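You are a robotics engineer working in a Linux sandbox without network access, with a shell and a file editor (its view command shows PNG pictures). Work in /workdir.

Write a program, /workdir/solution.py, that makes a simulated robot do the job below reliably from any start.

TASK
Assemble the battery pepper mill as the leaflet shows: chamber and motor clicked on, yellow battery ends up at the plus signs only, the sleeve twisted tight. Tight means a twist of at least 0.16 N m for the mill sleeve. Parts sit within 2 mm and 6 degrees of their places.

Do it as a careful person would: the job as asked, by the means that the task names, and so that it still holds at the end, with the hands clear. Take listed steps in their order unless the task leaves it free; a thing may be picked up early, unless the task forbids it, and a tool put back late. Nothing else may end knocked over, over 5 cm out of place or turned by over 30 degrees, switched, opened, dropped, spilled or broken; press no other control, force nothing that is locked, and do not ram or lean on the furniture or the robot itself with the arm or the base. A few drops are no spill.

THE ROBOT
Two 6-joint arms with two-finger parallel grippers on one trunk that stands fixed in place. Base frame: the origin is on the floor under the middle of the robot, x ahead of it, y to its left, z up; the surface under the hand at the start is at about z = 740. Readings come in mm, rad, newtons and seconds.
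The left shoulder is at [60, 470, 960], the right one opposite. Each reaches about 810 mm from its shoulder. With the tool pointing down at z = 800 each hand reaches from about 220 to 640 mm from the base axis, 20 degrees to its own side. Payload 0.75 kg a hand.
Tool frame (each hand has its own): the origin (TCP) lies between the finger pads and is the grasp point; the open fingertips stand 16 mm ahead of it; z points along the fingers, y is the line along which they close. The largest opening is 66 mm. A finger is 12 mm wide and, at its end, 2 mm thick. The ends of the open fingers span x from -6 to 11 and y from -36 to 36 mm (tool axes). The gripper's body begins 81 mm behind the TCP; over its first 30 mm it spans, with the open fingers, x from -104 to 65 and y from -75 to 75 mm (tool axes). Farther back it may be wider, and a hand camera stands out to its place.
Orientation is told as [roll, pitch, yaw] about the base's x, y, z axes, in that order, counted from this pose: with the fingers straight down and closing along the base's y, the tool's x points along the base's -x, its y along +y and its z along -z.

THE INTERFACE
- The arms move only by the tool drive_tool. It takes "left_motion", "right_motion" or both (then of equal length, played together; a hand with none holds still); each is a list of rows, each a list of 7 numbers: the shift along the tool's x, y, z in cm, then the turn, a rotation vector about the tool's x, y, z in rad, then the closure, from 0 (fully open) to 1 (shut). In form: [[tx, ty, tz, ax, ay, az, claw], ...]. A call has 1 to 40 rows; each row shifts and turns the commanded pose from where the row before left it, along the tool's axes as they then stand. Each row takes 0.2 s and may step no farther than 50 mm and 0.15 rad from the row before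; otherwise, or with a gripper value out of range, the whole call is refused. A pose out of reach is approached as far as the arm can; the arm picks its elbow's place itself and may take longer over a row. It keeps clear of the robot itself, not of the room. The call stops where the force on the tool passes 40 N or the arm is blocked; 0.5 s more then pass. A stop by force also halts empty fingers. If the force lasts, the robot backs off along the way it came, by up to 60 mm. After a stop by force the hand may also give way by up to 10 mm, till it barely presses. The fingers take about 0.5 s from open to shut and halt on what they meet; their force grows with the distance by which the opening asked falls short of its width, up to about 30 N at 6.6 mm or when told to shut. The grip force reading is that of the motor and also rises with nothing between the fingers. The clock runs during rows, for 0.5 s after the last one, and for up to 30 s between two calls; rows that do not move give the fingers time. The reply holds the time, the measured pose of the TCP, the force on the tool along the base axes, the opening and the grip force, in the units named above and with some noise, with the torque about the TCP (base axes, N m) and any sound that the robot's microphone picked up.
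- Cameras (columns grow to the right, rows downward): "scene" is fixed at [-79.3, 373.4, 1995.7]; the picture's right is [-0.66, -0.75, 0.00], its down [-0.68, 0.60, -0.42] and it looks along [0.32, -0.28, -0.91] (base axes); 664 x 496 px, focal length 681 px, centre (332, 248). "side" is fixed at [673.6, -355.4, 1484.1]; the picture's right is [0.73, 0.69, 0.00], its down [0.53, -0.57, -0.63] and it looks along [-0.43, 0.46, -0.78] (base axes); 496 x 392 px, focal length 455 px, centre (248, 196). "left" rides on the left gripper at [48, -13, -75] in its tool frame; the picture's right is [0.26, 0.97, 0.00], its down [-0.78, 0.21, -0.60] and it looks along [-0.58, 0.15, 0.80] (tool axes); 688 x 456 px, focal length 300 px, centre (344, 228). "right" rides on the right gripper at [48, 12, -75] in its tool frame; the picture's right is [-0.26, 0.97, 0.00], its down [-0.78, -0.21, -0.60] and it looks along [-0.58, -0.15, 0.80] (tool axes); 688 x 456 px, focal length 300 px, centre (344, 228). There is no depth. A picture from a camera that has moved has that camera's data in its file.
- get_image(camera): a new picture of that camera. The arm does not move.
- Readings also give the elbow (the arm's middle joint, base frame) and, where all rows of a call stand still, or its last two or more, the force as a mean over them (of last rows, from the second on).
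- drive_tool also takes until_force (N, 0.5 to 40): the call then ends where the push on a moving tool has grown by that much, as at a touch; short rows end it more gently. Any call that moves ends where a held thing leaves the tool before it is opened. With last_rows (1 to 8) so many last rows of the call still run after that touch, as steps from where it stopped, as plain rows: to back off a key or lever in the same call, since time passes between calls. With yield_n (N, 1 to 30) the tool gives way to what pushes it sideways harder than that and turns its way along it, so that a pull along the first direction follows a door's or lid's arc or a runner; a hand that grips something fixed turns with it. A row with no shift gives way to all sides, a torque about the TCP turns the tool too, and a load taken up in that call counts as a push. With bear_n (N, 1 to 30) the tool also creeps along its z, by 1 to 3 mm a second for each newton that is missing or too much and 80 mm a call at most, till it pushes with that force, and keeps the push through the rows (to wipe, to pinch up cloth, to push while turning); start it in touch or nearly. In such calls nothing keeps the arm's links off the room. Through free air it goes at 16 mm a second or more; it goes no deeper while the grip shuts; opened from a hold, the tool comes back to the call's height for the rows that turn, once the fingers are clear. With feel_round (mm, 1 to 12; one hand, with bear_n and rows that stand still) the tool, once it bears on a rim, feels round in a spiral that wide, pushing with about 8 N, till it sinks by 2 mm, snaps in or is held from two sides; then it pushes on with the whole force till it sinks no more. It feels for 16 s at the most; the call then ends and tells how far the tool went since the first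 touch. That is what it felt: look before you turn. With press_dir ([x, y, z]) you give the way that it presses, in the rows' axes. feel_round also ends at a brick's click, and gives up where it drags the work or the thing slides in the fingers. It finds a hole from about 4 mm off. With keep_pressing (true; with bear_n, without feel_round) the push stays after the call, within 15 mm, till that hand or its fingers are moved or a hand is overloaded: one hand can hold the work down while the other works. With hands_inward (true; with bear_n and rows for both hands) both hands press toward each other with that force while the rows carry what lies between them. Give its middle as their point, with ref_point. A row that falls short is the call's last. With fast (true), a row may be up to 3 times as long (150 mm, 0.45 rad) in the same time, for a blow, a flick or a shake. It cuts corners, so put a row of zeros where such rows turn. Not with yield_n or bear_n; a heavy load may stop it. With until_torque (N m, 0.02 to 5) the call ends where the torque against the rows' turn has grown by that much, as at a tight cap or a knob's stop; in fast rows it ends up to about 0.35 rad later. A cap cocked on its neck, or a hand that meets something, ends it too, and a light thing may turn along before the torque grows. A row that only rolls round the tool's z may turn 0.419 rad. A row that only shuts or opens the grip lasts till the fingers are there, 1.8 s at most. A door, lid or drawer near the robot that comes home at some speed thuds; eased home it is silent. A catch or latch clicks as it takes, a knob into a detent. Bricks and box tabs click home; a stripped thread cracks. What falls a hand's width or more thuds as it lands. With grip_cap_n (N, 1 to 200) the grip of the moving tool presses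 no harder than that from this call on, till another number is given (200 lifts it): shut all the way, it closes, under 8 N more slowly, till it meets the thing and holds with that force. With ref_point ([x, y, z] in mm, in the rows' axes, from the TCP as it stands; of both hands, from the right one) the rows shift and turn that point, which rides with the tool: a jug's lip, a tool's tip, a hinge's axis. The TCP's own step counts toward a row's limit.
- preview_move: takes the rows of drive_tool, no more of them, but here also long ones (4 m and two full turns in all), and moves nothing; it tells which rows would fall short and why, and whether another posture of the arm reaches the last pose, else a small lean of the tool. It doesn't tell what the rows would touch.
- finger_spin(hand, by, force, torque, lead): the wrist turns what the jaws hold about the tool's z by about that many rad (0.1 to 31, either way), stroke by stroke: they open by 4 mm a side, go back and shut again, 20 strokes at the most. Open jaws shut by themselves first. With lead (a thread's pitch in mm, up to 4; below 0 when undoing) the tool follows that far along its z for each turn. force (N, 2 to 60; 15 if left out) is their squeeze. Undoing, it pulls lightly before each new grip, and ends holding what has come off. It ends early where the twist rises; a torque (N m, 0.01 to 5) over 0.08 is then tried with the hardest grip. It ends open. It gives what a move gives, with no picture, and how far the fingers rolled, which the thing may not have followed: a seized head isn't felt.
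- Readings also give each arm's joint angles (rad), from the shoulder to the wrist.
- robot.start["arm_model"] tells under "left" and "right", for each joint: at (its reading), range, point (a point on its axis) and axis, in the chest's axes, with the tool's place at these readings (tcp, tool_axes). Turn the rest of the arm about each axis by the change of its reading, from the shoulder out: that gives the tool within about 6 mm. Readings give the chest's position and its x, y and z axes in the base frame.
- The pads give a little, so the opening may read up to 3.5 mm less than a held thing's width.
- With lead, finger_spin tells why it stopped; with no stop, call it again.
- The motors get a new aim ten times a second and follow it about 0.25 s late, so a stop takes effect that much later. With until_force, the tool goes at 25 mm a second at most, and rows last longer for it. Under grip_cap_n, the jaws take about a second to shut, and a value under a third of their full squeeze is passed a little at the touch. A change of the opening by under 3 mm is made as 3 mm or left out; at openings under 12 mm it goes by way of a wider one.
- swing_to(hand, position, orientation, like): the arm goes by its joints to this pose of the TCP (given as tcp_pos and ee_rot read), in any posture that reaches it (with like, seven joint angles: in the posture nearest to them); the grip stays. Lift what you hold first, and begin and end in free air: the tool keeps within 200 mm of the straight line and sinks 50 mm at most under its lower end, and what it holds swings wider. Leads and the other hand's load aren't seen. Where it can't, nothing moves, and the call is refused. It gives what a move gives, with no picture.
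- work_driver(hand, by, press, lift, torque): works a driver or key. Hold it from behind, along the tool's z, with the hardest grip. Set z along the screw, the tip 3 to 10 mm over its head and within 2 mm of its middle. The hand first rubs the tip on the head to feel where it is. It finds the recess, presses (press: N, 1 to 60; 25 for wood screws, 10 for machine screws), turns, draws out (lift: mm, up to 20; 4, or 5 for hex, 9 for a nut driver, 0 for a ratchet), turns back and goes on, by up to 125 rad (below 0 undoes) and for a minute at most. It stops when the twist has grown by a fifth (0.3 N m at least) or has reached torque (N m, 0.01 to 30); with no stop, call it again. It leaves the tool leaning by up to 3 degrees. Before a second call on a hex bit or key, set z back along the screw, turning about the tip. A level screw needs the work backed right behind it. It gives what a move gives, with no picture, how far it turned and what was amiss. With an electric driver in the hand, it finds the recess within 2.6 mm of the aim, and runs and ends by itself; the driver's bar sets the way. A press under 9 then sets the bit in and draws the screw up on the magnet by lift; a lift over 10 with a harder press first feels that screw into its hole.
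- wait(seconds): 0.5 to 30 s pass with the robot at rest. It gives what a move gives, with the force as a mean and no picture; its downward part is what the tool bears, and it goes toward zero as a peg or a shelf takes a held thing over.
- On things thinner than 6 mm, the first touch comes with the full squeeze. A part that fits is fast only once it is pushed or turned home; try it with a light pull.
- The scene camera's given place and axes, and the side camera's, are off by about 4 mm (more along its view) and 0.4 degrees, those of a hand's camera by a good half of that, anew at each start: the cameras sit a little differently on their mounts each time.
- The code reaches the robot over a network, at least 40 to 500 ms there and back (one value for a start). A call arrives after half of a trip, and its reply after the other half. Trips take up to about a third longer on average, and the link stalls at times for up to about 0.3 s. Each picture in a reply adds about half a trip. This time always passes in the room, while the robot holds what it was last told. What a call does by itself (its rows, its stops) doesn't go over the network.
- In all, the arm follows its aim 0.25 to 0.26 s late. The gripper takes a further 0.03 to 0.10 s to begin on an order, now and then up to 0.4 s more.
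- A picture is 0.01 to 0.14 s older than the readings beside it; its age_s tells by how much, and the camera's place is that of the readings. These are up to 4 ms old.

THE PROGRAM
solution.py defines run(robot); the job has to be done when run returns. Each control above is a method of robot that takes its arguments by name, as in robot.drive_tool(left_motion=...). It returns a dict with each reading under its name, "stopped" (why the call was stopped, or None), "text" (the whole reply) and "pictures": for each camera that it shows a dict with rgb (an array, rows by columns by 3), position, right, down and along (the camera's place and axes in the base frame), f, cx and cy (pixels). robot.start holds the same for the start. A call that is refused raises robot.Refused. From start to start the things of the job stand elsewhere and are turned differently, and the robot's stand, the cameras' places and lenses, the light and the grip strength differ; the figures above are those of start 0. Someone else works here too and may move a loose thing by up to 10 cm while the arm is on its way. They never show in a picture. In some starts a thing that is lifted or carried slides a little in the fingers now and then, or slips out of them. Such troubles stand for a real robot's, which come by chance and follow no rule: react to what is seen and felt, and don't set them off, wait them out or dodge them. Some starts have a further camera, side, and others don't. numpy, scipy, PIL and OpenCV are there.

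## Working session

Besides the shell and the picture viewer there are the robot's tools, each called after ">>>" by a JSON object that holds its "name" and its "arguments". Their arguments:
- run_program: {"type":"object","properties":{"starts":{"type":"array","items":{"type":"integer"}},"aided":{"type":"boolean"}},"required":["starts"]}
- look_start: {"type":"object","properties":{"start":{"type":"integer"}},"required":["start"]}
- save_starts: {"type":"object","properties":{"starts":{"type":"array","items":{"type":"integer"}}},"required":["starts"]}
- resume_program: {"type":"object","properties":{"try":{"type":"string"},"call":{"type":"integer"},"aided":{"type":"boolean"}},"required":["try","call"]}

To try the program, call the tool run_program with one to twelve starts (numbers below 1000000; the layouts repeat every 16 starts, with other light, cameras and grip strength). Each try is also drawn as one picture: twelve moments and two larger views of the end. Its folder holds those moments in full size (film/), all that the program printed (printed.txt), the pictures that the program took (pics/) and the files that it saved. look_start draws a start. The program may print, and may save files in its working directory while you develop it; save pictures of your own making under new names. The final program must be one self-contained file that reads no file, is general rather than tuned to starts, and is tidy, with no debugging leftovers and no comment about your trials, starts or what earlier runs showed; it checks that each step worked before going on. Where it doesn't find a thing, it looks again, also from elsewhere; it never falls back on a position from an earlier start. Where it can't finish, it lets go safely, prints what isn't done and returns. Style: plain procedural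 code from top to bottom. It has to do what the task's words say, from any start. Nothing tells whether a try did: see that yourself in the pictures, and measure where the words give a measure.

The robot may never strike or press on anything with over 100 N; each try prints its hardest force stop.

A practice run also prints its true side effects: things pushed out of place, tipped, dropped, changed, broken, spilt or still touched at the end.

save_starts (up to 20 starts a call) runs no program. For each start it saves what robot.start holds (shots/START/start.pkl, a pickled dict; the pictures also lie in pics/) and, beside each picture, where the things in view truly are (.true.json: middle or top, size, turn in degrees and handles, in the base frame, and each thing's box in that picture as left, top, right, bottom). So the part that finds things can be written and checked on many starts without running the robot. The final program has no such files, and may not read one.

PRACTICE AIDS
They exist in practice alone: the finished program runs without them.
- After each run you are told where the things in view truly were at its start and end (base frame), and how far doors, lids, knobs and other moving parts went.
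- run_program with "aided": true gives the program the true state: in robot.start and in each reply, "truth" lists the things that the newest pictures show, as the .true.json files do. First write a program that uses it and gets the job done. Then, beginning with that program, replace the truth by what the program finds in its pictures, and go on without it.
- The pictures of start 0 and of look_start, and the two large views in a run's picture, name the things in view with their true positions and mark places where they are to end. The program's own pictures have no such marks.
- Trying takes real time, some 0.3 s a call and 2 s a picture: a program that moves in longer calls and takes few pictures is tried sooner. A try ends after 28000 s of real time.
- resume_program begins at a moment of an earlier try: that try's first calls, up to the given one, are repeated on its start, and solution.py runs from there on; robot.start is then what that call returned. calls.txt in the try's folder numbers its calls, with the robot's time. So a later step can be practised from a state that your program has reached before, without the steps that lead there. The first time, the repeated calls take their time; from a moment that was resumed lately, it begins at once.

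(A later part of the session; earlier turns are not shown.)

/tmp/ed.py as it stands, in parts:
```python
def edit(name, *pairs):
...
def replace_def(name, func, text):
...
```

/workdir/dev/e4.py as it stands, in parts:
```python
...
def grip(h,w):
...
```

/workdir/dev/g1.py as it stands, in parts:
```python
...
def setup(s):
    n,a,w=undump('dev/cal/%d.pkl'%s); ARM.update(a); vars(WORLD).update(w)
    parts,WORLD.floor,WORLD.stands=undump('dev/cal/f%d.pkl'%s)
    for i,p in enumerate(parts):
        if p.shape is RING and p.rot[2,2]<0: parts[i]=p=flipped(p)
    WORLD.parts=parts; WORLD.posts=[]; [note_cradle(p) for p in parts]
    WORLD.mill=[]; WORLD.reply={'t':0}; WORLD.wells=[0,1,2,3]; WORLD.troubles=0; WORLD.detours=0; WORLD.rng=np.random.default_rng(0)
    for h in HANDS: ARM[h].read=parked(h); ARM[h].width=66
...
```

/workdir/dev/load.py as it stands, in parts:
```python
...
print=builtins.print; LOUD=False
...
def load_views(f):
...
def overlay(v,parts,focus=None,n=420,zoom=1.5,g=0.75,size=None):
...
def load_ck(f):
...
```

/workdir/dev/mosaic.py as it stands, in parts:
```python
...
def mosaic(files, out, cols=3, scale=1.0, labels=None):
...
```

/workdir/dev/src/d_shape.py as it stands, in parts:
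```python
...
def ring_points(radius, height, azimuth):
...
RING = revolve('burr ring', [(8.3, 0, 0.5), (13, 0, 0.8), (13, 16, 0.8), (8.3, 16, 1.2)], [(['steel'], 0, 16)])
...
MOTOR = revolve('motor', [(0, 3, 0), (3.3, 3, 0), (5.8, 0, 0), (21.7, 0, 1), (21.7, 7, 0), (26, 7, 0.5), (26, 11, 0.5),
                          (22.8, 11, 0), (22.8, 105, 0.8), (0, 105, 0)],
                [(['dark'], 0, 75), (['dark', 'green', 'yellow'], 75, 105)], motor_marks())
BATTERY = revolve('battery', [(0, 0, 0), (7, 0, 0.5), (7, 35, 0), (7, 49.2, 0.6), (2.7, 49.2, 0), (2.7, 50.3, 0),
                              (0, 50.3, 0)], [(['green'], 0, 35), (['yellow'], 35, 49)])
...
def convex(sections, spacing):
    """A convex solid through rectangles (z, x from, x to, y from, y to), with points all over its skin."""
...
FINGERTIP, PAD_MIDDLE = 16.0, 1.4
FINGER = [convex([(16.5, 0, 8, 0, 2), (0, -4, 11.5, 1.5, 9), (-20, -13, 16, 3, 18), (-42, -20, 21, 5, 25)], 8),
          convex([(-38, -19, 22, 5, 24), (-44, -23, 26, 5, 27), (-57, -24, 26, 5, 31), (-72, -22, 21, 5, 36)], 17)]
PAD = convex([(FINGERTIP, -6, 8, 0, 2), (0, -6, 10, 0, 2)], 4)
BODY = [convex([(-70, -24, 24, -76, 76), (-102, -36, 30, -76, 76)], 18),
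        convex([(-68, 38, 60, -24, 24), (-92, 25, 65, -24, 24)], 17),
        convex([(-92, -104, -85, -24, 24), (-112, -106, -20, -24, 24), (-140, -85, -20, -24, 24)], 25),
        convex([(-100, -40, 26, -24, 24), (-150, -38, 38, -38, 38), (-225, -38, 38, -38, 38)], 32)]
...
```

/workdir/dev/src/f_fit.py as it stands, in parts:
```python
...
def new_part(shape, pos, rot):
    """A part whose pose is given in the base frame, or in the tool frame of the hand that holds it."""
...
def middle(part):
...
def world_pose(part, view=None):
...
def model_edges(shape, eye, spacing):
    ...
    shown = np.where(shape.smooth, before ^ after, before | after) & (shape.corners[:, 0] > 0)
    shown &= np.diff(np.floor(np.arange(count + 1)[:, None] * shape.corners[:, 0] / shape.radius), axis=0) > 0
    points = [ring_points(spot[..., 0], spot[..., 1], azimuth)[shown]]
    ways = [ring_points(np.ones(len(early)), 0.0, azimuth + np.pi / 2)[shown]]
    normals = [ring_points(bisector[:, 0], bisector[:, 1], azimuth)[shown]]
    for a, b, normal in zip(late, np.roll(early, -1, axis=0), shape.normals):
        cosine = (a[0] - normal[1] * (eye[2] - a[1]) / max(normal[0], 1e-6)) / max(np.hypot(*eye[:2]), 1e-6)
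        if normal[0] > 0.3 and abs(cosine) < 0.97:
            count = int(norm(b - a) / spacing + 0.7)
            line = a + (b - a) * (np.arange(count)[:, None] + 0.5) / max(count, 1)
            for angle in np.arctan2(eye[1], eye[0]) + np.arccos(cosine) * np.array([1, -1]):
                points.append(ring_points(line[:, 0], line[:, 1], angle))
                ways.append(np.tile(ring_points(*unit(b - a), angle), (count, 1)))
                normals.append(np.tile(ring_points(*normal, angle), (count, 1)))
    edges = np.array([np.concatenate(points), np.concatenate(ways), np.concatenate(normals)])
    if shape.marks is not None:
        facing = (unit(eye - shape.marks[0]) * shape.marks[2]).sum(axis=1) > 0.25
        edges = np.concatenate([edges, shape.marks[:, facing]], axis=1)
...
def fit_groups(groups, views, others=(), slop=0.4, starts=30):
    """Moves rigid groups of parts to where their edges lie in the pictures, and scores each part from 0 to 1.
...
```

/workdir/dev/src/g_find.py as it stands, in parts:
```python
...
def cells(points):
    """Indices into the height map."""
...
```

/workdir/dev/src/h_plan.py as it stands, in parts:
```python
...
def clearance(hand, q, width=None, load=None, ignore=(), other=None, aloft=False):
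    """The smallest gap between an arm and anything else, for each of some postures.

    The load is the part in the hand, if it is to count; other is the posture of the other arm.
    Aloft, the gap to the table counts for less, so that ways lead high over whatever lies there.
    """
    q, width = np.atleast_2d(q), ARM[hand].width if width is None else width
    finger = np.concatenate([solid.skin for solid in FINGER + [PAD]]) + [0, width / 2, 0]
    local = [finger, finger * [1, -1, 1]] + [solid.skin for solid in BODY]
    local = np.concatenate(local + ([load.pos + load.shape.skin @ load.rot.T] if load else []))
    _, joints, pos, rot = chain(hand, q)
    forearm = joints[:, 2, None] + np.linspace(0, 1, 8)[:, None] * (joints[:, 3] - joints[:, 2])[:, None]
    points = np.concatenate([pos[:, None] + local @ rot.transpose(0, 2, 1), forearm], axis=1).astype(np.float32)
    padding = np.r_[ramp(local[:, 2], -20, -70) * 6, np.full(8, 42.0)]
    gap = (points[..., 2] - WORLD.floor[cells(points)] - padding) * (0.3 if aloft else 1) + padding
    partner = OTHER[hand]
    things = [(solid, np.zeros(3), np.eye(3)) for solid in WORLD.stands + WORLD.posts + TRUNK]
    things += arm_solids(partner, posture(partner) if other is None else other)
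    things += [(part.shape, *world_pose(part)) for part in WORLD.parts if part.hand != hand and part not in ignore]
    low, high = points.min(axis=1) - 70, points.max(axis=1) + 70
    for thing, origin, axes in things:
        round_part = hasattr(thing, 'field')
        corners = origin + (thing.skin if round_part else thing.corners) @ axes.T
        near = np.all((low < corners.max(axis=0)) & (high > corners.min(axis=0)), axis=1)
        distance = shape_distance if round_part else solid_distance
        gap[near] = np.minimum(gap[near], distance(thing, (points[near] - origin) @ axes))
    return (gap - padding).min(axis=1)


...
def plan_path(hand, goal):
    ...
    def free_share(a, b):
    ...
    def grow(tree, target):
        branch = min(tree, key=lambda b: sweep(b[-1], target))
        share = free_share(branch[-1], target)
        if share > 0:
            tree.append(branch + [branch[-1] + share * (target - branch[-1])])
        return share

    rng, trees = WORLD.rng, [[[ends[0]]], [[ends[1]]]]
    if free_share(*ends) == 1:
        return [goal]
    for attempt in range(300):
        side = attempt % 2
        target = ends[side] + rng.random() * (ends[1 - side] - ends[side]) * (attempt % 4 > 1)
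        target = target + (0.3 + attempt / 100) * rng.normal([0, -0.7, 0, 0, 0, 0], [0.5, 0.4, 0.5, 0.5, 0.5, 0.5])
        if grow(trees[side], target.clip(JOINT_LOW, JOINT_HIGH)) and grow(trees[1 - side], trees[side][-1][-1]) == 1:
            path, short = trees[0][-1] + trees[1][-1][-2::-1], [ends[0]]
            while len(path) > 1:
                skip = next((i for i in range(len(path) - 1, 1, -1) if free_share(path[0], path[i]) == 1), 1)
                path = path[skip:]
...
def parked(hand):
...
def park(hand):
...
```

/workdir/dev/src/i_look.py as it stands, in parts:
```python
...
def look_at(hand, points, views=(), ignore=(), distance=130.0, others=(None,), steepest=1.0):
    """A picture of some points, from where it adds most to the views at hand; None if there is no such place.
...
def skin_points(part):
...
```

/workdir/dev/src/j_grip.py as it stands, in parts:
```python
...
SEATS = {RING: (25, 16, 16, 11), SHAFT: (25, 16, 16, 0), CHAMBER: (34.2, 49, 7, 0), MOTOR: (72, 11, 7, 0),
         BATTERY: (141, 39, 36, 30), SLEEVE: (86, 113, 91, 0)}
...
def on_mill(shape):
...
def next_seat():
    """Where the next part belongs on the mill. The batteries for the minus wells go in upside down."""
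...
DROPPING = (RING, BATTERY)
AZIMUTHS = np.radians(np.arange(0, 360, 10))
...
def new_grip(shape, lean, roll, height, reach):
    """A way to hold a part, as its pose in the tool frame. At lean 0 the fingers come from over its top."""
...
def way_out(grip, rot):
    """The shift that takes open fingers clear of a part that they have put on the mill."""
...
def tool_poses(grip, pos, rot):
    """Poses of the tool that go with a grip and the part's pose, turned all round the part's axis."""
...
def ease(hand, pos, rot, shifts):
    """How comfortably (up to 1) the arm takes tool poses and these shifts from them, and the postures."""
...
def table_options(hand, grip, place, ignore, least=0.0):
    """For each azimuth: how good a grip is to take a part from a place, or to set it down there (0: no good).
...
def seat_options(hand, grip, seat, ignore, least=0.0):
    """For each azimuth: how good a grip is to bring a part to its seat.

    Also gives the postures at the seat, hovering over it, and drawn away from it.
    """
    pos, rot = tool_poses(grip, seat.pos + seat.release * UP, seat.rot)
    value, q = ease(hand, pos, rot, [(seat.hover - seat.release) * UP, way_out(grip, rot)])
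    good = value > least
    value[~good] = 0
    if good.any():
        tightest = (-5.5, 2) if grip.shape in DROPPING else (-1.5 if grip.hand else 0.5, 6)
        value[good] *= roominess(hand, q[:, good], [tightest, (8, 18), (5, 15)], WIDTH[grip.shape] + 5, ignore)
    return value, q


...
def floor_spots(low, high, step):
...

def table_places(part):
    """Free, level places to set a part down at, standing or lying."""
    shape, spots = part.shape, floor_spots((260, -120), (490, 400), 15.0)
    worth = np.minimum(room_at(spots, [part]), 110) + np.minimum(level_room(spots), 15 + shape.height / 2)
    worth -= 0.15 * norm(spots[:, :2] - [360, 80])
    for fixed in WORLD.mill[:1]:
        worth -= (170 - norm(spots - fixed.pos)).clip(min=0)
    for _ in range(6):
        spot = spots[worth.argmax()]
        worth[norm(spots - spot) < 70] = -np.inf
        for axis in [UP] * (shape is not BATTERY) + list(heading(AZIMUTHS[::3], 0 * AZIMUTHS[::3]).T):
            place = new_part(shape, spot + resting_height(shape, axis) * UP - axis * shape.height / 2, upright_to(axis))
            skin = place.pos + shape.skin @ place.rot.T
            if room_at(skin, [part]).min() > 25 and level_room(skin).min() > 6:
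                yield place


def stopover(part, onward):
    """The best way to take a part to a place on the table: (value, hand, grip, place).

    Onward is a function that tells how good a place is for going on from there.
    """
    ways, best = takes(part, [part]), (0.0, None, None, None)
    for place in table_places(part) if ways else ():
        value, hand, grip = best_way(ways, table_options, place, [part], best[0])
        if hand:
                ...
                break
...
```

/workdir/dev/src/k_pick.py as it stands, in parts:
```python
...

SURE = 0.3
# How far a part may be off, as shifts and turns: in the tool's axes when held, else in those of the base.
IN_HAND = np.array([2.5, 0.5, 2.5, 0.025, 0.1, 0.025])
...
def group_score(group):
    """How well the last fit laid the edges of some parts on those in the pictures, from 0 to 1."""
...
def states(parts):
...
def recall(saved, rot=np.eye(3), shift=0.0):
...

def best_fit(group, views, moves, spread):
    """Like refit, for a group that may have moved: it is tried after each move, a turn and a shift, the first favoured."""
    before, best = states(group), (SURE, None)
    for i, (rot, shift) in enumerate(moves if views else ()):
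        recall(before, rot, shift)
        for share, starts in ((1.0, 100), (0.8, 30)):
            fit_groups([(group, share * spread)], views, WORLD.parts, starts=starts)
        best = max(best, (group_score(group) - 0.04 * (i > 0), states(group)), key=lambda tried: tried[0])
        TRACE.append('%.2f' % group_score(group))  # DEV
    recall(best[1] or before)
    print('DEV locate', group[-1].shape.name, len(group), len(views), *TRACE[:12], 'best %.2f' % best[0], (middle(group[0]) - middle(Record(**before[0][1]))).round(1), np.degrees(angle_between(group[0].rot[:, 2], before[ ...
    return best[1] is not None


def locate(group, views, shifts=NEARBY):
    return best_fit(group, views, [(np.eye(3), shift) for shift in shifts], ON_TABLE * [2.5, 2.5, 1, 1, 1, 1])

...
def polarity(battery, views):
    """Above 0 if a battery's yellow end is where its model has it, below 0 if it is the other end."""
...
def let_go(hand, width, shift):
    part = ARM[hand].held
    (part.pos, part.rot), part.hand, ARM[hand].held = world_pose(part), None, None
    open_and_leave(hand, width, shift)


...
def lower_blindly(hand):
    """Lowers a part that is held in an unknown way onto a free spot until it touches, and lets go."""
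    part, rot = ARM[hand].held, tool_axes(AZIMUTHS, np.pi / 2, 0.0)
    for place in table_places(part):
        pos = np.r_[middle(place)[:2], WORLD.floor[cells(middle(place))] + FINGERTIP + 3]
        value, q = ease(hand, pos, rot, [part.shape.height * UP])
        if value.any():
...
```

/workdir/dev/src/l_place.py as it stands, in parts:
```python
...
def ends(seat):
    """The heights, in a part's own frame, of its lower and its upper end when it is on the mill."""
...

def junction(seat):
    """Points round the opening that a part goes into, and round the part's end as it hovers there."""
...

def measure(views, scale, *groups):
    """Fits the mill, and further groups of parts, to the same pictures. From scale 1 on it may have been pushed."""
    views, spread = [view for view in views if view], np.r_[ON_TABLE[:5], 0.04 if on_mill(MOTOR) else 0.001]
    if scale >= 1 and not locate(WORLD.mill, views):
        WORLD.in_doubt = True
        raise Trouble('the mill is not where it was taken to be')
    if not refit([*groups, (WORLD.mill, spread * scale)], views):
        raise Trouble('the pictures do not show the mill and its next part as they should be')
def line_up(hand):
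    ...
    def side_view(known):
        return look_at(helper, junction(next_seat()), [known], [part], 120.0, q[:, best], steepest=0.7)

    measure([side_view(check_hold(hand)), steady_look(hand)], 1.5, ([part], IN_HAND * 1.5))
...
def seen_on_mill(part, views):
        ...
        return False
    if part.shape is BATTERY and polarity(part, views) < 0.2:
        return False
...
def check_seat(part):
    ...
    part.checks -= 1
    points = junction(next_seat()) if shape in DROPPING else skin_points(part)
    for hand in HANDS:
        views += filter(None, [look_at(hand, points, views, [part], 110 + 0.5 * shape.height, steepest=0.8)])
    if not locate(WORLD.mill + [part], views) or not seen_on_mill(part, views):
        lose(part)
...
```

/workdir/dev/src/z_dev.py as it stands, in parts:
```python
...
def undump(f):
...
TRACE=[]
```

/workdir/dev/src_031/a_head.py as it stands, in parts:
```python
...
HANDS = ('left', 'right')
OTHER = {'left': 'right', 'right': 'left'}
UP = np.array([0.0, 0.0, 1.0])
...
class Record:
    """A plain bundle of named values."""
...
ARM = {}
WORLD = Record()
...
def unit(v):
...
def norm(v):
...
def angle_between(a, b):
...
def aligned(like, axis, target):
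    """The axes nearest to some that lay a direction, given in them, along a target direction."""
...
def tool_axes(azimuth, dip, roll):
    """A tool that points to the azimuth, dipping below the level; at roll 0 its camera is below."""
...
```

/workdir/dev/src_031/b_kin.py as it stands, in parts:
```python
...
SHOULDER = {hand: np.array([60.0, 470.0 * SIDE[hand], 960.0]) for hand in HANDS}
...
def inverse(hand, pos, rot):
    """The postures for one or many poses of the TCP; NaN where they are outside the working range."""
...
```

```bash
cd /workdir && python3 dev/sf.py 035_start145 | tr '|' '\n' | awk '$3>=9' | awk '{k=$5 $6 $7; if(k!=p) print; p=k}' | head -12; python3 dev/sf.py 035_start153 | tr '|' '\n' | awk '$3>=9' | awk '{k=$5 $6 $7; if(k!=p) print; p=k}' | head -4; cat dev/src/d_cam.py | sed -n 1,109p
```

```text
 40 burr ring 1 0.71 [11, 2, 8, 6, 10, 15, 0, 9] 
 49 burr shaft 1 0.48 [11, 6, 2, 7, 10, 9, 5, 0] 
 51 burr shaft 1 0.2 [11, 6, 2, 7, 10, 9, 5, 0] 
 52 burr shaft 1 0.39 [11, 6, 2, 7, 10, 9, 5, 0] 
 53 burr shaft 1 0.47 [11, 6, 2, 7, 10, 9, 5, 0] 
 54 burr shaft 1 0.2 [11, 6, 2, 7, 10, 9, 5, 0] 
 55 burr shaft 1 0.3 [11, 6, 2, 7, 10, 9, 5, 0] 
 263 burr ring 1 0.67 [33, 34] 
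 265 burr ring 1 0.14 [33, 34] 
 266 burr ring 1 0.66 [33, 34] 
 267 burr ring 1 0.22 [33, 34] 
 268 burr ring 1 0.66 [33, 34] 
 21 burr ring 1 0.78 [0, 13, 10, 1, 11, 9, 4, 5] 
 23 burr ring 1 0.77 [0, 13, 10, 1, 11, 9, 4, 5] 
 30 burr shaft 1 0.62 [13, 24, 14, 1, 22, 17, 9, 18] 
 32 burr shaft 1 0.21 [13, 24, 14, 1, 22, 17, 9, 18] 
# ---------------------------------------------------------------- cameras

def camera_mount(hand, error=np.zeros(6)):
    """Place and axes of a hand's camera in its tool frame, with the mounting error applied."""
    s = SIDE[hand]
    along = unit(np.array([-0.5769, 0.1527 * s, 0.8024]))
    right = unit(np.cross([0.0, 0.0, s], along) * -s)
    axes = np.stack([right, np.cross(along, right), along], axis=1)
    return np.array([47.65, -12.7 * s, -75.05]) + error[:3], turn(error[3:]) @ axes


def place_view(view):
    """Works out where a picture was taken from, and where both hands were, with the present calibration."""
    hand, arm = view.camera, ARM[view.camera]
    bias = np.median(arm.biases, axis=0)
    place, axes = camera_mount(hand)
    rot = turn(-bias[3:]) @ view.given_rot @ axes.T
    view.reads[hand] = posture_near(hand, view.given_pos - bias[:3] - rot @ place, rot, view.reads[hand], True)
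    view.hands = {h: (*forward(h, q + joint_error(h, q)), view.widths[h]) for h, q in view.reads.items()}
    place, axes = camera_mount(hand, arm.mount)
    pos, rot = view.hands[hand][:2]
    view.pos, view.rot = pos + rot @ place, rot @ axes


def look(hand):
    """A new picture from a hand's camera."""
    picture, arm = WORLD.robot.get_image(camera=hand)['pictures'][hand], ARM[hand]
    view = Record(camera=hand, rgb=np.asarray(picture['rgb'], np.uint8), f=picture['f'], layers={},
                  centre=np.array([picture['cx'], picture['cy']]) - 0.5, given_pos=np.array(picture['position']),
                  given_rot=turn(turn_vector(np.array([picture['right'], picture['down'], picture['along']]).T)),
                  reads={h: ARM[h].read for h in HANDS}, widths={h: ARM[h].width for h in HANDS})
    place, axes = camera_mount(hand)
    arm.biases.append(np.r_[view.given_pos - arm.read_pos - arm.read_rot @ place,
                            turn_vector(view.given_rot @ (arm.read_rot @ axes).T)])
    place_view(view)
    return view


def project(view, points):
    """Pixel positions and depths of points."""
    local = (points - view.pos) @ view.rot
    depth = local[..., 2]
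    return local[..., :2] / np.maximum(depth, 1.0)[..., None] * view.f + view.centre, depth


def pixel_slopes(view, pixels, depth):
    """How the pixel positions of some points change as the points move."""
    slopes = np.dstack([np.broadcast_to(view.f * np.eye(2), (len(depth), 2, 2)), view.centre - pixels])
    return slopes / np.maximum(depth, 20)[:, None, None] @ view.rot.T


def rays(view, pixels):
    pixels = np.asarray(pixels, float)
    return unit(np.concatenate([(pixels - view.centre) / view.f, np.ones(pixels.shape[:-1] + (1,))],
                               axis=-1) @ view.rot.T)


def in_picture(view, pixels, depth):
    return (depth > 25) & np.all((pixels > 3) & (pixels < np.array(view.rgb.shape[1::-1]) - 4), axis=-1)


def sample(image, pixels):
    pixels = pixels.astype(np.float32)
    return cv2.remap(image, pixels[..., 0], pixels[..., 1], cv2.INTER_LINEAR,
                     borderMode=cv2.BORDER_REPLICATE).astype(np.float32)


# ---------------------------------------------------------------- colours

def ramp(value, zero, one):
    return np.clip((value - zero) / (one - zero), 0, 1)


def balance_white(views, points):
    """Takes each camera's white from the paper around the printed points that it sees."""
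    for hand in HANDS:
        colours = []
        for view in (v for v in views if v.camera == hand):
            pixels, depth = project(view, points + [0, 6, 0])
            pixels = pixels[in_picture(view, pixels, depth)].astype(int)
            colours.append(view.rgb[pixels[:, 1], pixels[:, 0]])
        colours = np.concatenate(colours)
        ARM[hand].white = np.median(colours[colours.min(axis=1) >= np.percentile(colours.min(axis=1), 70)], axis=0)


def layers(view):
    """A picture's tones, for finding edges, and how like each colour its pixels are (0 to 255)."""
    if not view.layers:
        image = cv2.GaussianBlur(view.rgb, (0, 0), 0.7) / ARM[view.camera].white.astype(np.float32)
        red, green, blue = cv2.split(np.log(image + 0.06))
        warm, sunny, light = red - green, green - blue, image.max(axis=2)
        grey = ramp(np.abs(warm), 0.2, 0.12) * ramp(np.abs(sunny), 0.21, 0.13)
        tone, cool = (0.8 * image) ** 0.7, cv2.GaussianBlur(blue - red, (0, 0), 1)
        slope = np.hypot(*(cv2.Sobel(tone, -1, *order) for order in ((1, 0), (0, 1)))).max(axis=2)
        busy = ramp(cv2.GaussianBlur(cv2.dilate(slope, np.ones((3, 3))), (0, 0), 1.5), 0.1, 0.35)
        fine = ramp(cv2.morphologyEx(cool, cv2.MORPH_TOPHAT, np.ones((31, 31))), 0.07, 0.2)
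        maps = dict(red=ramp(warm - sunny, 0.2, 0.45), green=ramp(warm, -0.12, -0.3),
                    yellow=ramp(sunny - np.abs(warm), 0.45, 0.7), pale=grey * ramp(light, 0.2, 0.35),
                    dark=grey * ramp(light, 0.7, 0.5),
                    board=ramp(warm, 0.17, 0.12) * ramp(sunny, 0.12, 0.2) * ramp(light, 0.4, 0.55),
                    steel=fine * busy * ramp(np.abs(cool), 0.45, 0.25), busy=busy, tone=tone)
        view.layers = {name: (255 * m.clip(0, 1)).astype(np.uint8) for name, m in maps.items()}
    return view.layers


def colour_map(view, colours):
    return np.maximum.reduce([layers(view)[name] for name in colours])
```

```bash
cd /workdir && cat > dev/sg.py <<'EOF'
# show the last fit of each distinct view set with at least N parts: run minparts [first last]
exec(open('dev/load.py').read())
run=glob.glob('runs/%s*'%sys.argv[1])[0]; V=load_views(run+'/views.pkl'); F=undump(run+'/fits.pkl'); n=int(sys.argv[2])
L={}
for i,(P,vs) in enumerate(F):
    if len(P)>=n: L[tuple(vs)]=i
for vs,i in L.items():
    P=F[i][0]; print(i,list(vs),' '.join('%s:%.2f/%d'%(p.shape.name[-3:],p.score,p.support) for p in P if p.support))
EOF
python3 dev/sg.py 035_start145 9; python3 dev/sg.py 035_start153 9 | head -3
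```

```text
2037 [127, 128] ery:0.57/173 tor:0.39/216 ery:0.43/44 ery:0.42/42 ery:0.26/24
2038 [129, 130, 131] ery:0.56/238 tor:0.39/346 ery:0.46/93 ery:0.37/49 ery:0.33/56
2058 [132, 133] ery:0.45/68 oot:0.29/111 ber:0.65/175 tor:0.49/533 ery:0.43/102 ery:0.38/101 ery:0.40/72
2447 [144, 145] eve:0.65/306 oot:0.26/54 ber:0.56/85 tor:0.37/256 ery:0.42/42 ery:0.45/38 ery:0.27/30 ery:0.21/28
2448 [146, 147, 148] eve:0.57/505 oot:0.30/53 ber:0.52/85 tor:0.32/377 ery:0.19/104 ery:0.05/38 ery:0.10/47 ery:0.09/35
2541 [150, 151] eve:0.65/307 oot:0.26/54 ber:0.54/87 tor:0.37/259 ery:0.46/44 ery:0.45/38 ery:0.34/30 ery:0.20/28
2542 [152, 153, 154] eve:0.59/502 oot:0.24/55 ber:0.59/90 tor:0.25/380 ery:0.21/98 ery:0.05/38 ery:0.16/47 ery:0.02/41
2634 [156, 157] tor:0.34/116 ery:0.16/47 ery:0.07/37 ery:0.06/29 ery:0.22/34
2636 [158, 159, 166, 162] oot:0.21/187 ber:0.61/302 tor:0.38/867 ery:0.45/131 ery:0.41/122 ery:0.28/95 ery:0.37/85
2638 [177, 174, 173, 179, 181] oot:0.01/67 ber:0.03/119 tor:0.01/639 ery:0.02/132 ery:0.02/199 ery:0.02/104 ery:0.01/121
2640 [172, 180, 171, 175, 179] oot:0.03/44 ber:0.06/90 tor:0.02/457 ery:0.02/58 ery:0.03/117 ery:0.01/65 ery:0.02/75
2642 [175, 172, 182, 180] oot:0.03/61 ber:0.23/93 tor:0.03/214 ery:0.01/73 ery:0.01/38
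2644 [171, 175] oot:0.00/8 ber:0.09/56 tor:0.02/373 ery:0.02/78 ery:0.01/74 ery:0.04/49 ery:0.03/52
2646 [181, 173, 175, 179, 176] oot:0.01/50 ber:0.14/115 tor:0.02/439 ery:0.03/98 ery:0.02/16 ery:0.01/24
2648 [178, 176, 175, 172, 181] oot:0.02/65 ber:0.09/128 tor:0.04/493 ery:0.01/47 ery:0.01/69 ery:0.00/21 ery:0.01/52
2650 [177] oot:0.02/21 ber:0.07/35 tor:0.02/113 ery:0.01/18
2652 [178, 176, 172, 175, 171] oot:0.01/111 ber:0.08/212 tor:0.01/729 ery:0.01/81 ery:0.00/101 ery:0.01/85 ery:0.00/98
2932 [189, 190] eve:0.57/241 oot:0.26/54 ber:0.59/88 tor:0.31/246 ery:0.51/44 ery:0.27/30 ery:0.33/30 ery:0.23/27
2933 [191, 192, 193] eve:0.58/487 oot:0.27/54 ber:0.59/102 tor:0.31/400 ery:0.32/75 ery:0.21/45 ery:0.39/56 ery:0.35/25
2960 [194, 195] eve:0.57/413 ber:0.64/66 tor:0.28/79
2975 [196, 197] oot:0.33/102 ber:0.71/156 tor:0.24/103 eve:0.63/407
2990 [198] oot:0.38/36 ber:0.56/132 tor:0.38/66 eve:0.69/162
3005 [199, 200] oot:0.23/93 ber:0.66/200 tor:0.30/107 eve:0.61/401
2067 [151, 152] ery:0.62/180 oot:0.18/25 ber:0.61/50 tor:0.45/310 ery:0.46/69 ery:0.18/42 ery:0.18/34
2068 [153, 154, 155] ery:0.62/262 oot:0.21/28 ber:0.60/50 tor:0.51/389 ery:0.50/74 ery:0.11/43 ery:0.23/48
2082 [156, 157] oot:0.24/106 ber:0.67/177 tor:0.55/502 ery:0.30/97 ery:0.19/96 ery:0.14/58 ery:0.32/74
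```

```bash
cd /workdir && cat > /tmp/t4.py <<'EOF'
exec(open('dev/load.py').read())
ims=[];labs=[]
for r,items in (('035_start145',[(2447,0),(2448,0),(2448,1),(2634,0)]),('035_start153',[(2082,0),(2082,1)])):
    run='runs/'+r; V=load_views(run+'/views.pkl'); F=undump(run+'/fits.pkl')
    for i,k in items:
        P,vs=F[i]; f=[p for p in P if p.shape is MOTOR][0]
        g=new_part(MOTOR,f.pos+45*UP,f.rot)
        ims.append(overlay(V[vs[k]],P,focus=g,n=430,size=55)); labs.append('%s %d v%d'%(r,i,vs[k]))
mosaic(ims,'dev/m1.png',3,labels=labs)
EOF
python3 /tmp/t4.py
```

```text
(no output)
```

View /workdir/dev/m1.png

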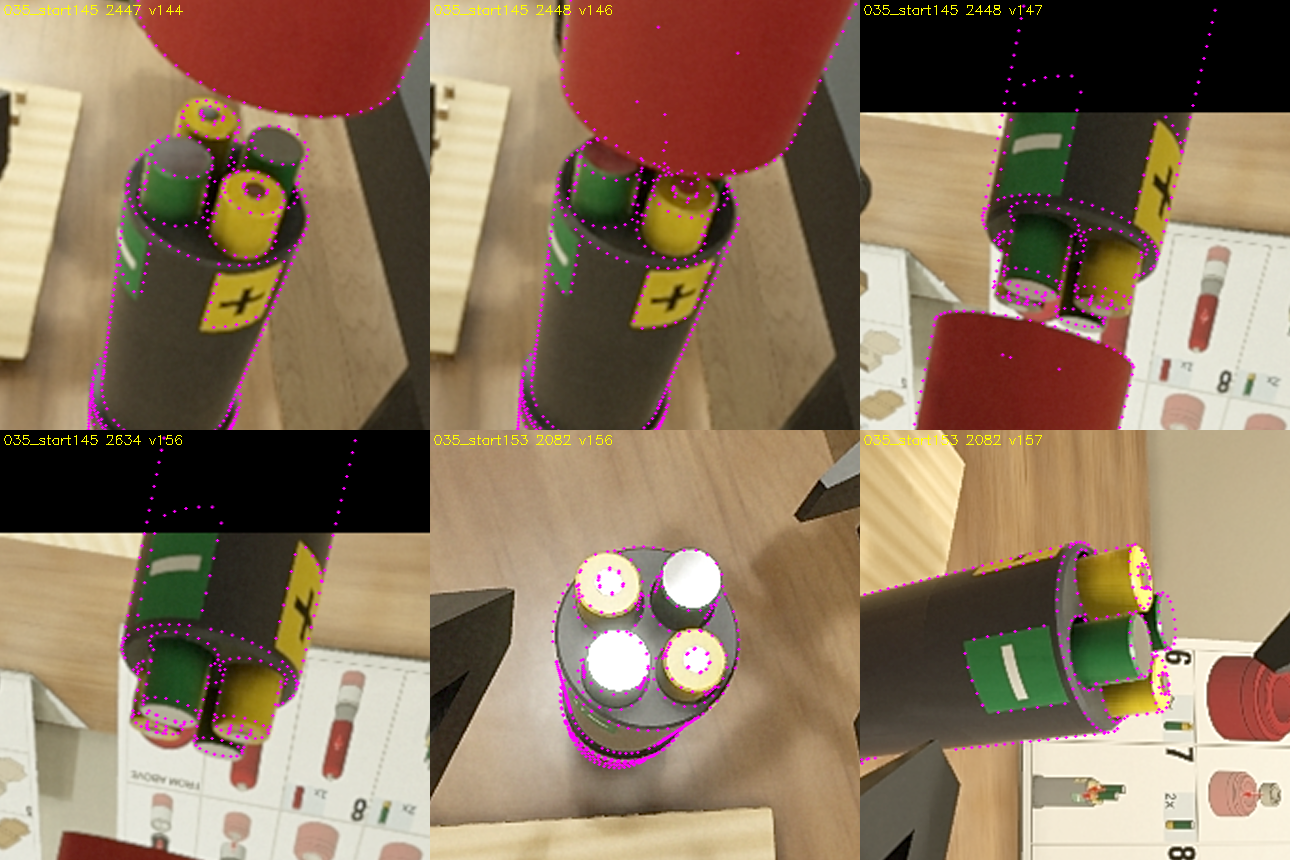

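```bash
cd /workdir && grep -n "floor" dev/src/g_find.py dev/src/a_head.py | head; grep -n "FINGER\b\|FINGER\[" dev/src/*.py | cut -c1-140; python3 - <<'EOF'
exec(open('/workdir/dev/ed.py').read())
edit('d_s', """FINGER = [convex([(16.5, 0, 8, 0, 2), (0, -4, 11.5, 1.5, 9), (-20, -13, 16, 3, 18), (-42, -20, 21, 5, 25)], 8),
          convex([(-38, -19, 22, 5, 24), (-44, -23, 26, 5, 27), (-57, -24, 26, 5, 31), (-72, -22, 21, 5, 36)], 17)]
PAD = convex([(FINGERTIP, -6, 8, 0, 2), (0, -6, 10, 0, 2)], 4)
""", """FINGER = [convex([(16.5, 0, 8, 0, 2), (0, -4, 11.5, 1.5, 9), (-20, -13, 16, 3, 18), (-42, -20, 21, 5, 25)], 8),
          convex([(-38, -19, 22, 5, 24), (-44, -23, 26, 5, 27), (-57, -24, 26, 5, 31), (-72, -22, 21, 5, 36)], 17)]
FINGER_END = [convex([(FINGERTIP, -6, 8, 0, 2), (0, -6, 10, 0, 2)], 4),
              convex([(0, -4.5, 11.5, 1.5, 9), (-20, -13.5, 16, 3, 18)], 4)]
""")
edit('h_', "FINGER + [PAD]", "FINGER + FINGER_END")
edit('h_', """    things += [(part.shape, *world_pose(part)) for part in WORLD.parts if part.hand != hand and part not in ignore]
""", """    things += [(part.shape, *world_pose(part)) for part in WORLD.parts + WORLD.decoys * WORLD.in_doubt
               if part.hand != hand and part not in ignore]
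""")
edit('h_', """    if free_share(*ends) == 1:
        return [goal]
""", """    if end_gaps[1] < 1:
        return None
    if free_share(*ends) == 1:
        return [goal]
""")
edit('f_', """            count = int(norm(b - a) / spacing + 0.7)
""", """            count = int(norm(b - a) * np.hypot(*unit(eye - [0, 0, a[1]])[:2]) ** 0.5 / spacing + 0.7)
""")
EOF
cat dev/ed.py
```

```text
dev/src/g_find.py:60:    index = np.clip((points[..., :2] - AREA_LOW) / CELL + 0.5, 0, np.array(WORLD.floor.shape) - 1).astype(int)
dev/src/g_find.py:80:    WORLD.floor = np.where(cv2.dilate(boards, np.ones((3, 3))) > 0, BOARD, TABLE)
dev/src/g_find.py:125:    return np.c_[centres[:, :2], (WORLD.floor[cells(underside)] - underside[..., 2]).max(axis=1)]
dev/src/g_find.py:148:        raised = centres[:, 2] - WORLD.floor[cells(centres)] - resting_height(shape, np.rint(axes * UP))
dev/src/d_shape.py:106:FINGER = [convex([(16.5, 0, 8, 0, 2), (0, -4, 11.5, 1.5, 9), (-20, -13, 16, 3, 18), (-42, -20, 21, 5, 25)], 8),
dev/src/d_shape.py:131:            for solid in FINGER:
dev/src/h_plan.py:15:        solids += [(solid, pos + side * ARM[hand].width / 2 * rot[:, 1], rot * [1, side, 1]) for solid in FINGER]
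dev/src/h_plan.py:28:    finger = np.concatenate([solid.skin for solid in FINGER + [PAD]]) + [0, width / 2, 0]
def edit(name, *pairs):
    import glob
    p=glob.glob('/workdir/dev/src/%s*.py'%name)[0]; s=open(p).read()
    for a,b in zip(pairs[::2],pairs[1::2]):
        assert s.count(a)==1,(name,s.count(a),a)
        s=s.replace(a,b)
    open(p,'w').write(s)
def replace_def(name, func, text):
    import glob,re
    p=glob.glob('/workdir/dev/src/%s*.py'%name)[0]; s=open(p).read()
    m=re.search(r'^def %s\(.*?(?=^\S|\Z)'%func, s[0:], re.S|re.M)
    a=m.start(); m2=re.search(r'\n\n\n', s[a:]); b=a+m2.start()+3 if m2 else len(s)
    s=s[:a]+(text.strip('\n')+'\n\n\n' if text.strip() else '')+s[b:]
    open(p,'w').write(s)
```

```bash
cd /workdir && python3 - <<'EOF'
exec(open('/workdir/dev/ed.py').read())
edit('f_', """            count = int(norm(b - a) * np.hypot(*unit(eye - [0, 0, a[1]])[:2]) ** 0.5 / spacing + 0.7)
""", """            count = int(norm(b - a) * min(2 * np.hypot(*unit(eye - [0, 0, a[1]])[:2]), 1) / spacing + 0.7)
""")
replace_def('k_', 'best_fit', '''
def best_fit(group, views, moves, spread):
    """Like refit, for a group that may have moved: it is tried after each move (a turn and a shift)."""
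    before, best = states(group), (0.0, None)
    for i, (rot, shift) in enumerate(moves if views else ()):
        recall(before, rot, shift)
        for share, starts in ((1.0, 100), (0.8, 30)):
            fit_groups([(group, share * spread)], views, WORLD.parts, starts=starts)
        score, support = group_score(group), sum(part.support for part in group)
        merit = score * support ** 0.5 * (score > SURE) * (0.85 if i else 1)
        best = max(best, (merit, states(group)), key=lambda tried: tried[0])
        TRACE.append('%.2f' % group_score(group))  # DEV
    recall(best[1] or before)
    print('DEV locate', group[-1].shape.name, len(group), len(views), *TRACE[:12], 'best %.2f' % group_score(group), (middle(group[0]) - middle(Record(**before[0][1]))).round(1), np.degrees(angle_between(group[0].rot[:, 2], before[0][1]['rot'][:, 2])).round(1)); TRACE.clear()  # DEV
    return best[1] is not None
''')
edit('k_', "SURE = 0.3\n", "SURE = 0.28\n",
 """    part = ARM[hand].held
    value, q = table_options(hand, part, place, [part])
""", """    part = ARM[hand].held
    park(OTHER[hand])
    value, q = table_options(hand, part, place, [part])
""", """    part, rot = ARM[hand].held, tool_axes(AZIMUTHS, np.pi / 2, 0.0)
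    for place in table_places(part):
""", """    part, rot = ARM[hand].held, tool_axes(AZIMUTHS, np.pi / 2, 0.0)
    park(OTHER[hand])
    for place in table_places(part, [hand]):
""")
edit('j_', """def table_places(part):
    \"\"\"Free, level places to set a part down at, standing or lying.\"\"\"
    shape, spots = part.shape, floor_spots((260, -120), (490, 400), 15.0)
""", """def table_places(part, hands):
    \"\"\"Free, level places within the reach of some hands to set a part down at, standing or lying.\"\"\"
    shape, spots = part.shape, floor_spots((260, -225), (490, 400), 15.0)
""", """    worth -= 0.15 * norm(spots[:, :2] - [360, 80])
""", """    worth -= 0.15 * norm(spots[:, :2] - [360, 80])
    worth -= 2 * (np.min([norm(spots - SHOULDER[hand]) for hand in hands], axis=0) - 640).clip(min=0)
""", "    for place in table_places(part) if ways else ():", "    for place in table_places(part, {way[1] for way in ways}) if ways else ():")
replace_def('l_', 'junction', '''
def junction(seat, heights):
    """Points round a part's seat, at some heights over it."""
    base, radius = seat.pos + ends(seat)[0] * seat.rot[:, 2], max(seat.shape.radius, 13) + 1.5
    return np.concatenate([base + ring_points(radius, height, AZIMUTHS[::3]) for height in heights])
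''')
edit('l_', """        return look_at(helper, junction(next_seat()), [known], [part], 120.0, q[:, best], steepest=0.7)
""", """        points = junction(next_seat(), [seat.clear + 1, seat.clear + 14])
        return look_at(helper, points, [known], [part], 120.0, q[:, best], steepest=0.7)
""", """    points = junction(next_seat()) if shape in DROPPING else skin_points(part)
    for hand in HANDS:
        views += filter(None, [look_at(hand, points, views, [part], 110 + 0.5 * shape.height, steepest=0.8)])
""", """    points = junction(next_seat(), SEATS[shape][2] + np.array([1, 14]) if shape.radius < 20 else [-20, 25])
    for hand in HANDS:
        views += filter(None, [look_at(hand, points, views, [part], 110 + 0.4 * shape.height,
                                       steepest=0.8 if shape is RING else 0.6)])
    settle(WORLD.mill + [part])
""", "polarity(part, views) < 0.2", "polarity(part, views) < 0.1",
"""    if scale >= 1 and not locate(WORLD.mill, views):
""", """    settle(WORLD.mill)
    if scale >= 1 and not locate(WORLD.mill, views):
""", """def measure(views""", '''def settle(mill):
    """Stands the model of the mill upright on the table, as the fits would let it drift."""
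    foot, top = mill[0], middle(mill[-1])
    rot = aligned(np.eye(3), foot.rot[:, 2], UP)
    shift = np.r_[(top - rot @ top)[:2], WORLD.floor[cells(foot.pos)] - rot[2] @ foot.pos]
    recall(states(mill), rot, shift)


def measure(views''', "(WORLD.mill, spread * scale)], views)", "(WORLD.mill, spread * max(scale, 0.8))], views)")
EOF
grep -n "def aligned" -A6 dev/src/a_head.py; grep -n "SHOULDER" dev/src/b_kin.py | head -3; python3 dev/build.py dev/full.py; python3 dev/lint.py
cat > /tmp/t3.py <<'EOF'
exec(open('dev/load.py').read())
load_ck('runs/035_start162/ck_21.pkl')
h='right'; part=ARM[h].held; seat=next_seat(); m=on_mill(MOTOR)
print(sum(len(s.skin) for s in FINGER+FINGER_END)*2, sum(len(s.skin) for s in BODY))
for lean in (90,97.5,105,120):
  part=new_grip(BATTERY,np.radians(lean),0,25.2,12.3); part.pos[0]+=1.4
  if part.rot[0,2]>0: part=new_grip(BATTERY,np.radians(lean),np.pi,25.2,12.3); part.pos[0]+=1.4
  ARM[h].held.hand=None; ARM[h].held.pos=np.array([0,0,2000.])
  pos,rot=tool_poses(part,seat.pos+seat.release*UP,seat.rot)
  e,_=ease(h,pos,rot,[(seat.hover-seat.release)*UP,way_out(part,rot)])
  for i in np.nonzero(e>0)[0]:
    az=round(np.degrees(np.arctan2(rot[i,1,2],rot[i,0,2])))
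    if not 85<az<135: continue
    cl=[]
    for hh in (27,30,33,35.5,38):
        qq=inverse(h,pos[i]+(hh-30)*UP,rot[i]); cl.append(float(clearance(h,qq,12.9,ignore=[part],other=parked('left'))[0].round(1)))
    print(lean,'tool az',az,'ease %.2f'%(e[i]),cl, 'xz',rot[i,2,0].round(2))
EOF
python3 /tmp/t3.py
```

```text
75:def aligned(like, axis, target):
76-    """The axes nearest to some that lay a direction, given in them, along a target direction."""
77-    return turn_onto(like @ axis, target) @ like
78-
79-
80-def heading(azimuth, elevation=0.0):
81-    return np.array([np.cos(azimuth) * np.cos(elevation), np.sin(azimuth) * np.cos(elevation),
4:SHOULDER = {hand: np.array([60.0, 470.0 * SIDE[hand], 960.0]) for hand in HANDS}
15:    return (SHOULDER[hand], np.eye(3)) if ideal else (SHOULDER[hand] + ARM[hand].base[:3], ARM[hand].tilt)
unused local Record __init__
unused local colour_map view
unused local convex y0
unused local convex y1
unused local camera_motion by_joint
unused local fit_groups slop
unused local find_stands ridge
unused local note_cradle along
unused local note_cradle i
unused local note_cradle j
unused local best_views others
unused local best_views cloud
unused local arm_solids pos
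unused local arm_solids rot
unused local arm_solids side
unused local clearance ignore
unused local look_at ignore
unused local ease hand
unused local ease pos
unused local ease rot
unused local roominess hand
unused local roominess width
unused local roominess ignore
unused local takes ignore
unused local room_at ignore
unused local others_than parts
unused local loose_parts shape
unused local check_hold pinch
unused local check_hold swings
unused local junction base
unused local junction radius
unused local find_mill foot
unused local lambda place
unused local print k
unused local Spy __init__
unused local Spy __getattr__
unused local call std
unused local Pk persistent_id
unused local persistent_id self
unused local Unpk persistent_load
unused local Unpk find_class
unused local persistent_load self
unused local find_class self
undefined {'BLOB'}
unused {'state', 'ledge', 'top', 'T', 'back', 'snap'}
long lines [508, 725, 834, 927, 1155, 1261, 1707, 1727, 1754, 1898, 1981, 2008, 2048, 2103, 2113, 2198, 2456, 2464, 2469, 2475, 2520] 2528
660 248
90 tool az 129 ease 0.92 [-4.6, -3.0, -1.7, 0.8, 2.0] xz 1.0
90 tool az 119 ease 1.00 [-3.5, -2.3, -1.0, 1.0, 2.7] xz 1.0
90 tool az 109 ease 1.00 [-5.6, -2.9, -1.0, 1.2, 2.8] xz 1.0
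90 tool az 99 ease 1.00 [-5.2, -2.4, -1.0, 1.8, 3.7] xz 1.0
90 tool az 89 ease 1.00 [-3.7, -2.0, 0.8, 1.9, 4.3] xz 1.0
97.5 tool az 129 ease 1.00 [-3.7, -1.8, 1.0, 3.4, 5.4] xz 0.99
97.5 tool az 119 ease 1.00 [-3.0, -1.2, 2.0, 4.0, 6.2] xz 0.99
97.5 tool az 109 ease 1.00 [-3.6, -1.2, 2.0, 4.1, 6.3] xz 0.99
97.5 tool az 99 ease 1.00 [-3.3, -0.8, 2.0, 4.5, 6.7] xz 0.99
97.5 tool az 89 ease 1.00 [-2.5, -0.8, 2.5, 4.7, 7.1] xz 0.99
105 tool az 129 ease 1.00 [-1.4, 1.0, 2.6, 4.1, 6.3] xz 0.97
105 tool az 119 ease 1.00 [-1.2, 0.9, 2.6, 4.1, 6.3] xz 0.97
105 tool az 109 ease 1.00 [-1.4, 0.8, 3.1, 4.4, 6.5] xz 0.97
105 tool az 99 ease 1.00 [-1.9, 0.8, 3.3, 5.0, 6.9] xz 0.97
105 tool az 89 ease 1.00 [-1.8, 0.8, 2.9, 5.3, 7.6] xz 0.97
120 tool az 129 ease 1.00 [1.6, 2.5, 2.8, 4.1, 6.1] xz 0.87
120 tool az 119 ease 1.00 [0.5, 2.6, 3.4, 4.4, 6.5] xz 0.87
120 tool az 109 ease 1.00 [0.5, 2.3, 4.4, 5.2, 7.0] xz 0.87
120 tool az 99 ease 1.00 [0.5, 1.6, 4.5, 6.2, 7.8] xz 0.87
120 tool az 89 ease 0.99 [-0.2, 1.5, 3.7, 5.7, 8.0] xz 0.87
```

```bash
cd /workdir && python3 - <<'EOF'
exec(open('/workdir/dev/ed.py').read())
edit('j_', "tightest = (-5.5, 2) if grip.shape in DROPPING", "tightest = (-2, 2) if grip.shape in DROPPING")
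EOF
sed -i 's/WORLD.mill=\[\]; WORLD.reply/WORLD.mill=[]; WORLD.decoys=[]; WORLD.in_doubt=False; WORLD.reply/' dev/g1.py
(python3 dev/g1.py 0 1 2 3 4 5 6 7 > /tmp/g_a.txt 2>&1 & python3 dev/g1.py 8 9 10 11 12 13 14 15 > /tmp/g_b.txt 2>&1; wait); cat /tmp/g_a.txt /tmp/g_b.txt | sed -E 's/foot .*(move [^|]*)?\|ing/ing/'
```

```text
L0 ing 1.00 l0/11.5|aft 1.00 l0/11|ber 1.00 l0/5|tor 0.39 l90/4|ery 0.52 r90/12.3|ery 0.51 r90/12.3|ery 0.33 r90/12.3|ery 0.50 r90/12.3|eve 0.85 r75/4 t65
L1 ing 0.57 l30/11.5|aft 0.97 l15/11|ber 1.00 l0/5|tor 0.84 l90/4|ery 0.51 r90/12.3|ery 0.51 r90/12.3|ery 0.25 r105/12.3|ery 0.11 l90/12.3 DETOUR 0.17 l90/12.3 battery [470. 180. 747.] t13|eve 0.11 l75/10 DETOUR 0.28 r120/10 sleeve [260. -60. 766.] t11|eve 0.41 r105/4 t72
L2 ing 1.00 l0/11.5|aft 1.00 l0/11|ber 1.00 l0/5|tor 0.74 l90/4|ery 0.47 r90/12.3|ery 0.47 r90/12.3|ery 0.27 r90/12.3|ery 0.45 r90/12.3|eve 0.82 r90/4 t47
L3 ing 0.48 l30/11.5|aft 1.00 l0/11|ber 1.00 l0/5|tor 0.31 l90/10|ery 0.46 r90/12.3|ery 0.44 r90/12.3|ery 0.19 r105/12.3 DETOUR 0.15 r90/12.3 battery [275. -75. 747.] t33|ery 0.08 l90/12.3 DETOUR 0.13 l90/12.3 battery [470. 150. 747.] t13|eve 0.02 r105/10 DETOUR 0.01 r105/10 sleeve [260. -75. 766.] t2 t90
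L4 ing 1.00 l0/11.5|aft 0.95 l30/11|ber 1.00 l0/5|tor 0.62 l90/4|ery 0.50 r90/12.3|ery 0.48 r90/12.3|ery 0.21 r105/12.3|ery 0.25 r105/12.3|eve 0.60 r60/4 t36
L5 ing 0.94 l15/11.5|aft 0.97 l15/11|ber 0.95 l30/5|tor 0.66 l90/4|ery 0.50 r90/12.3|ery 0.49 r90/12.3|ery 0.28 r90/12.3|ery 0.45 r90/12.3|eve 0.66 r90/4 t41
L6 ing 1.00 l0/11.5|aft 1.00 l0/11|ber 1.00 l0/5|tor 0.87 l75/4|ery 0.51 r90/12.3|ery 0.50 r90/12.3|ery 0.34 r90/12.3|ery 0.46 r90/12.3|eve 0.90 r45/4 t55
L7 ing 0.95 l30/11.5|aft 0.74 r45/11|ber 0.95 l30/5|tor 0.38 l90/10|ery 0.53 r90/12.3|ery 0.53 r90/12.3|ery 0.33 r90/12.3|ery 0.51 r90/12.3|eve 0.85 r60/4 t46
L8 ing 1.00 l0/11.5|aft 0.97 l15/11|ber 0.97 l15/5|tor 0.76 l75/4|ery 0.50 r90/12.3|ery 0.49 r90/12.3|ery 0.25 r105/12.3|ery 0.46 r90/12.3|eve 0.63 r90/4 t51
L9 ing 1.00 l0/11.5|aft 0.95 l30/11|ber 1.00 l0/5|tor 0.87 l75/4|ery 0.52 r90/12.3|ery 0.49 r90/12.3|ery 0.31 r90/12.3|ery 0.48 r90/12.3|eve 0.07 r90/10 DETOUR 0.15 r120/10 sleeve [260.   0. 766.] t6|eve 0.30 r105/4 t48
L10 ing 1.00 l0/11.5|aft 1.00 l0/11|ber 1.00 l0/5|tor 0.81 l45/4|ery 0.50 r90/12.3|ery 0.46 r90/12.3|ery 0.37 l90/12.3|ery 0.08 r90/13.8 DETOUR 0.06 r90/13.8 battery [ 455. -180.  747.] t15|eve 0.82 r75/4 t71
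L11 ing 1.00 l0/11.5|aft 1.00 l0/11|ber 1.00 l0/5|tor 0.92 l45/4|ery 0.52 r90/12.3|ery 0.50 r90/12.3|ery 0.31 r90/12.3|ery 0.48 r90/12.3|eve 0.85 r75/4 t48
L12 ing 1.00 l0/11.5|aft 0.00 -- DETOUR 0.20 l105/14 burr shaft [350. 300. 758.] t10|aft 0.27 l60/14|ber 1.00 l0/5|tor 0.63 r60/4|ery 0.50 r90/12.3|ery 0.48 r90/12.3|ery 0.27 r90/12.3|ery 0.47 r90/12.3|eve 0.85 r75/4 t60
L13 ing 1.00 l0/11.5|aft 1.00 l0/11|ber 1.00 l0/5|tor 0.87 l75/4|ery 0.51 r90/12.3|ery 0.51 r90/12.3|ery 0.31 r90/12.3|ery 0.48 r90/12.3|eve 0.62 r90/4 t42
L14 ing 1.00 l0/11.5|aft 0.95 l30/11|ber 1.00 l0/5|tor 0.59 l90/4|ery 0.48 r90/12.3|ery 0.47 r90/12.3|ery 0.30 r90/12.3|ery 0.46 r90/12.3|eve 0.78 r75/4 t45
L15 ing 0.95 l30/11.5|aft 1.00 l0/11|ber 1.00 l0/5|tor 0.68 l90/4|ery 0.48 r90/12.3|ery 0.32 l90/12.3|ery 0.20 l105/12.3 DETOUR 0.10 l105/12.3 battery [455. 180. 747.] t19|ery 0.27 r105/12.3|eve 0.87 r60/4 t61
```

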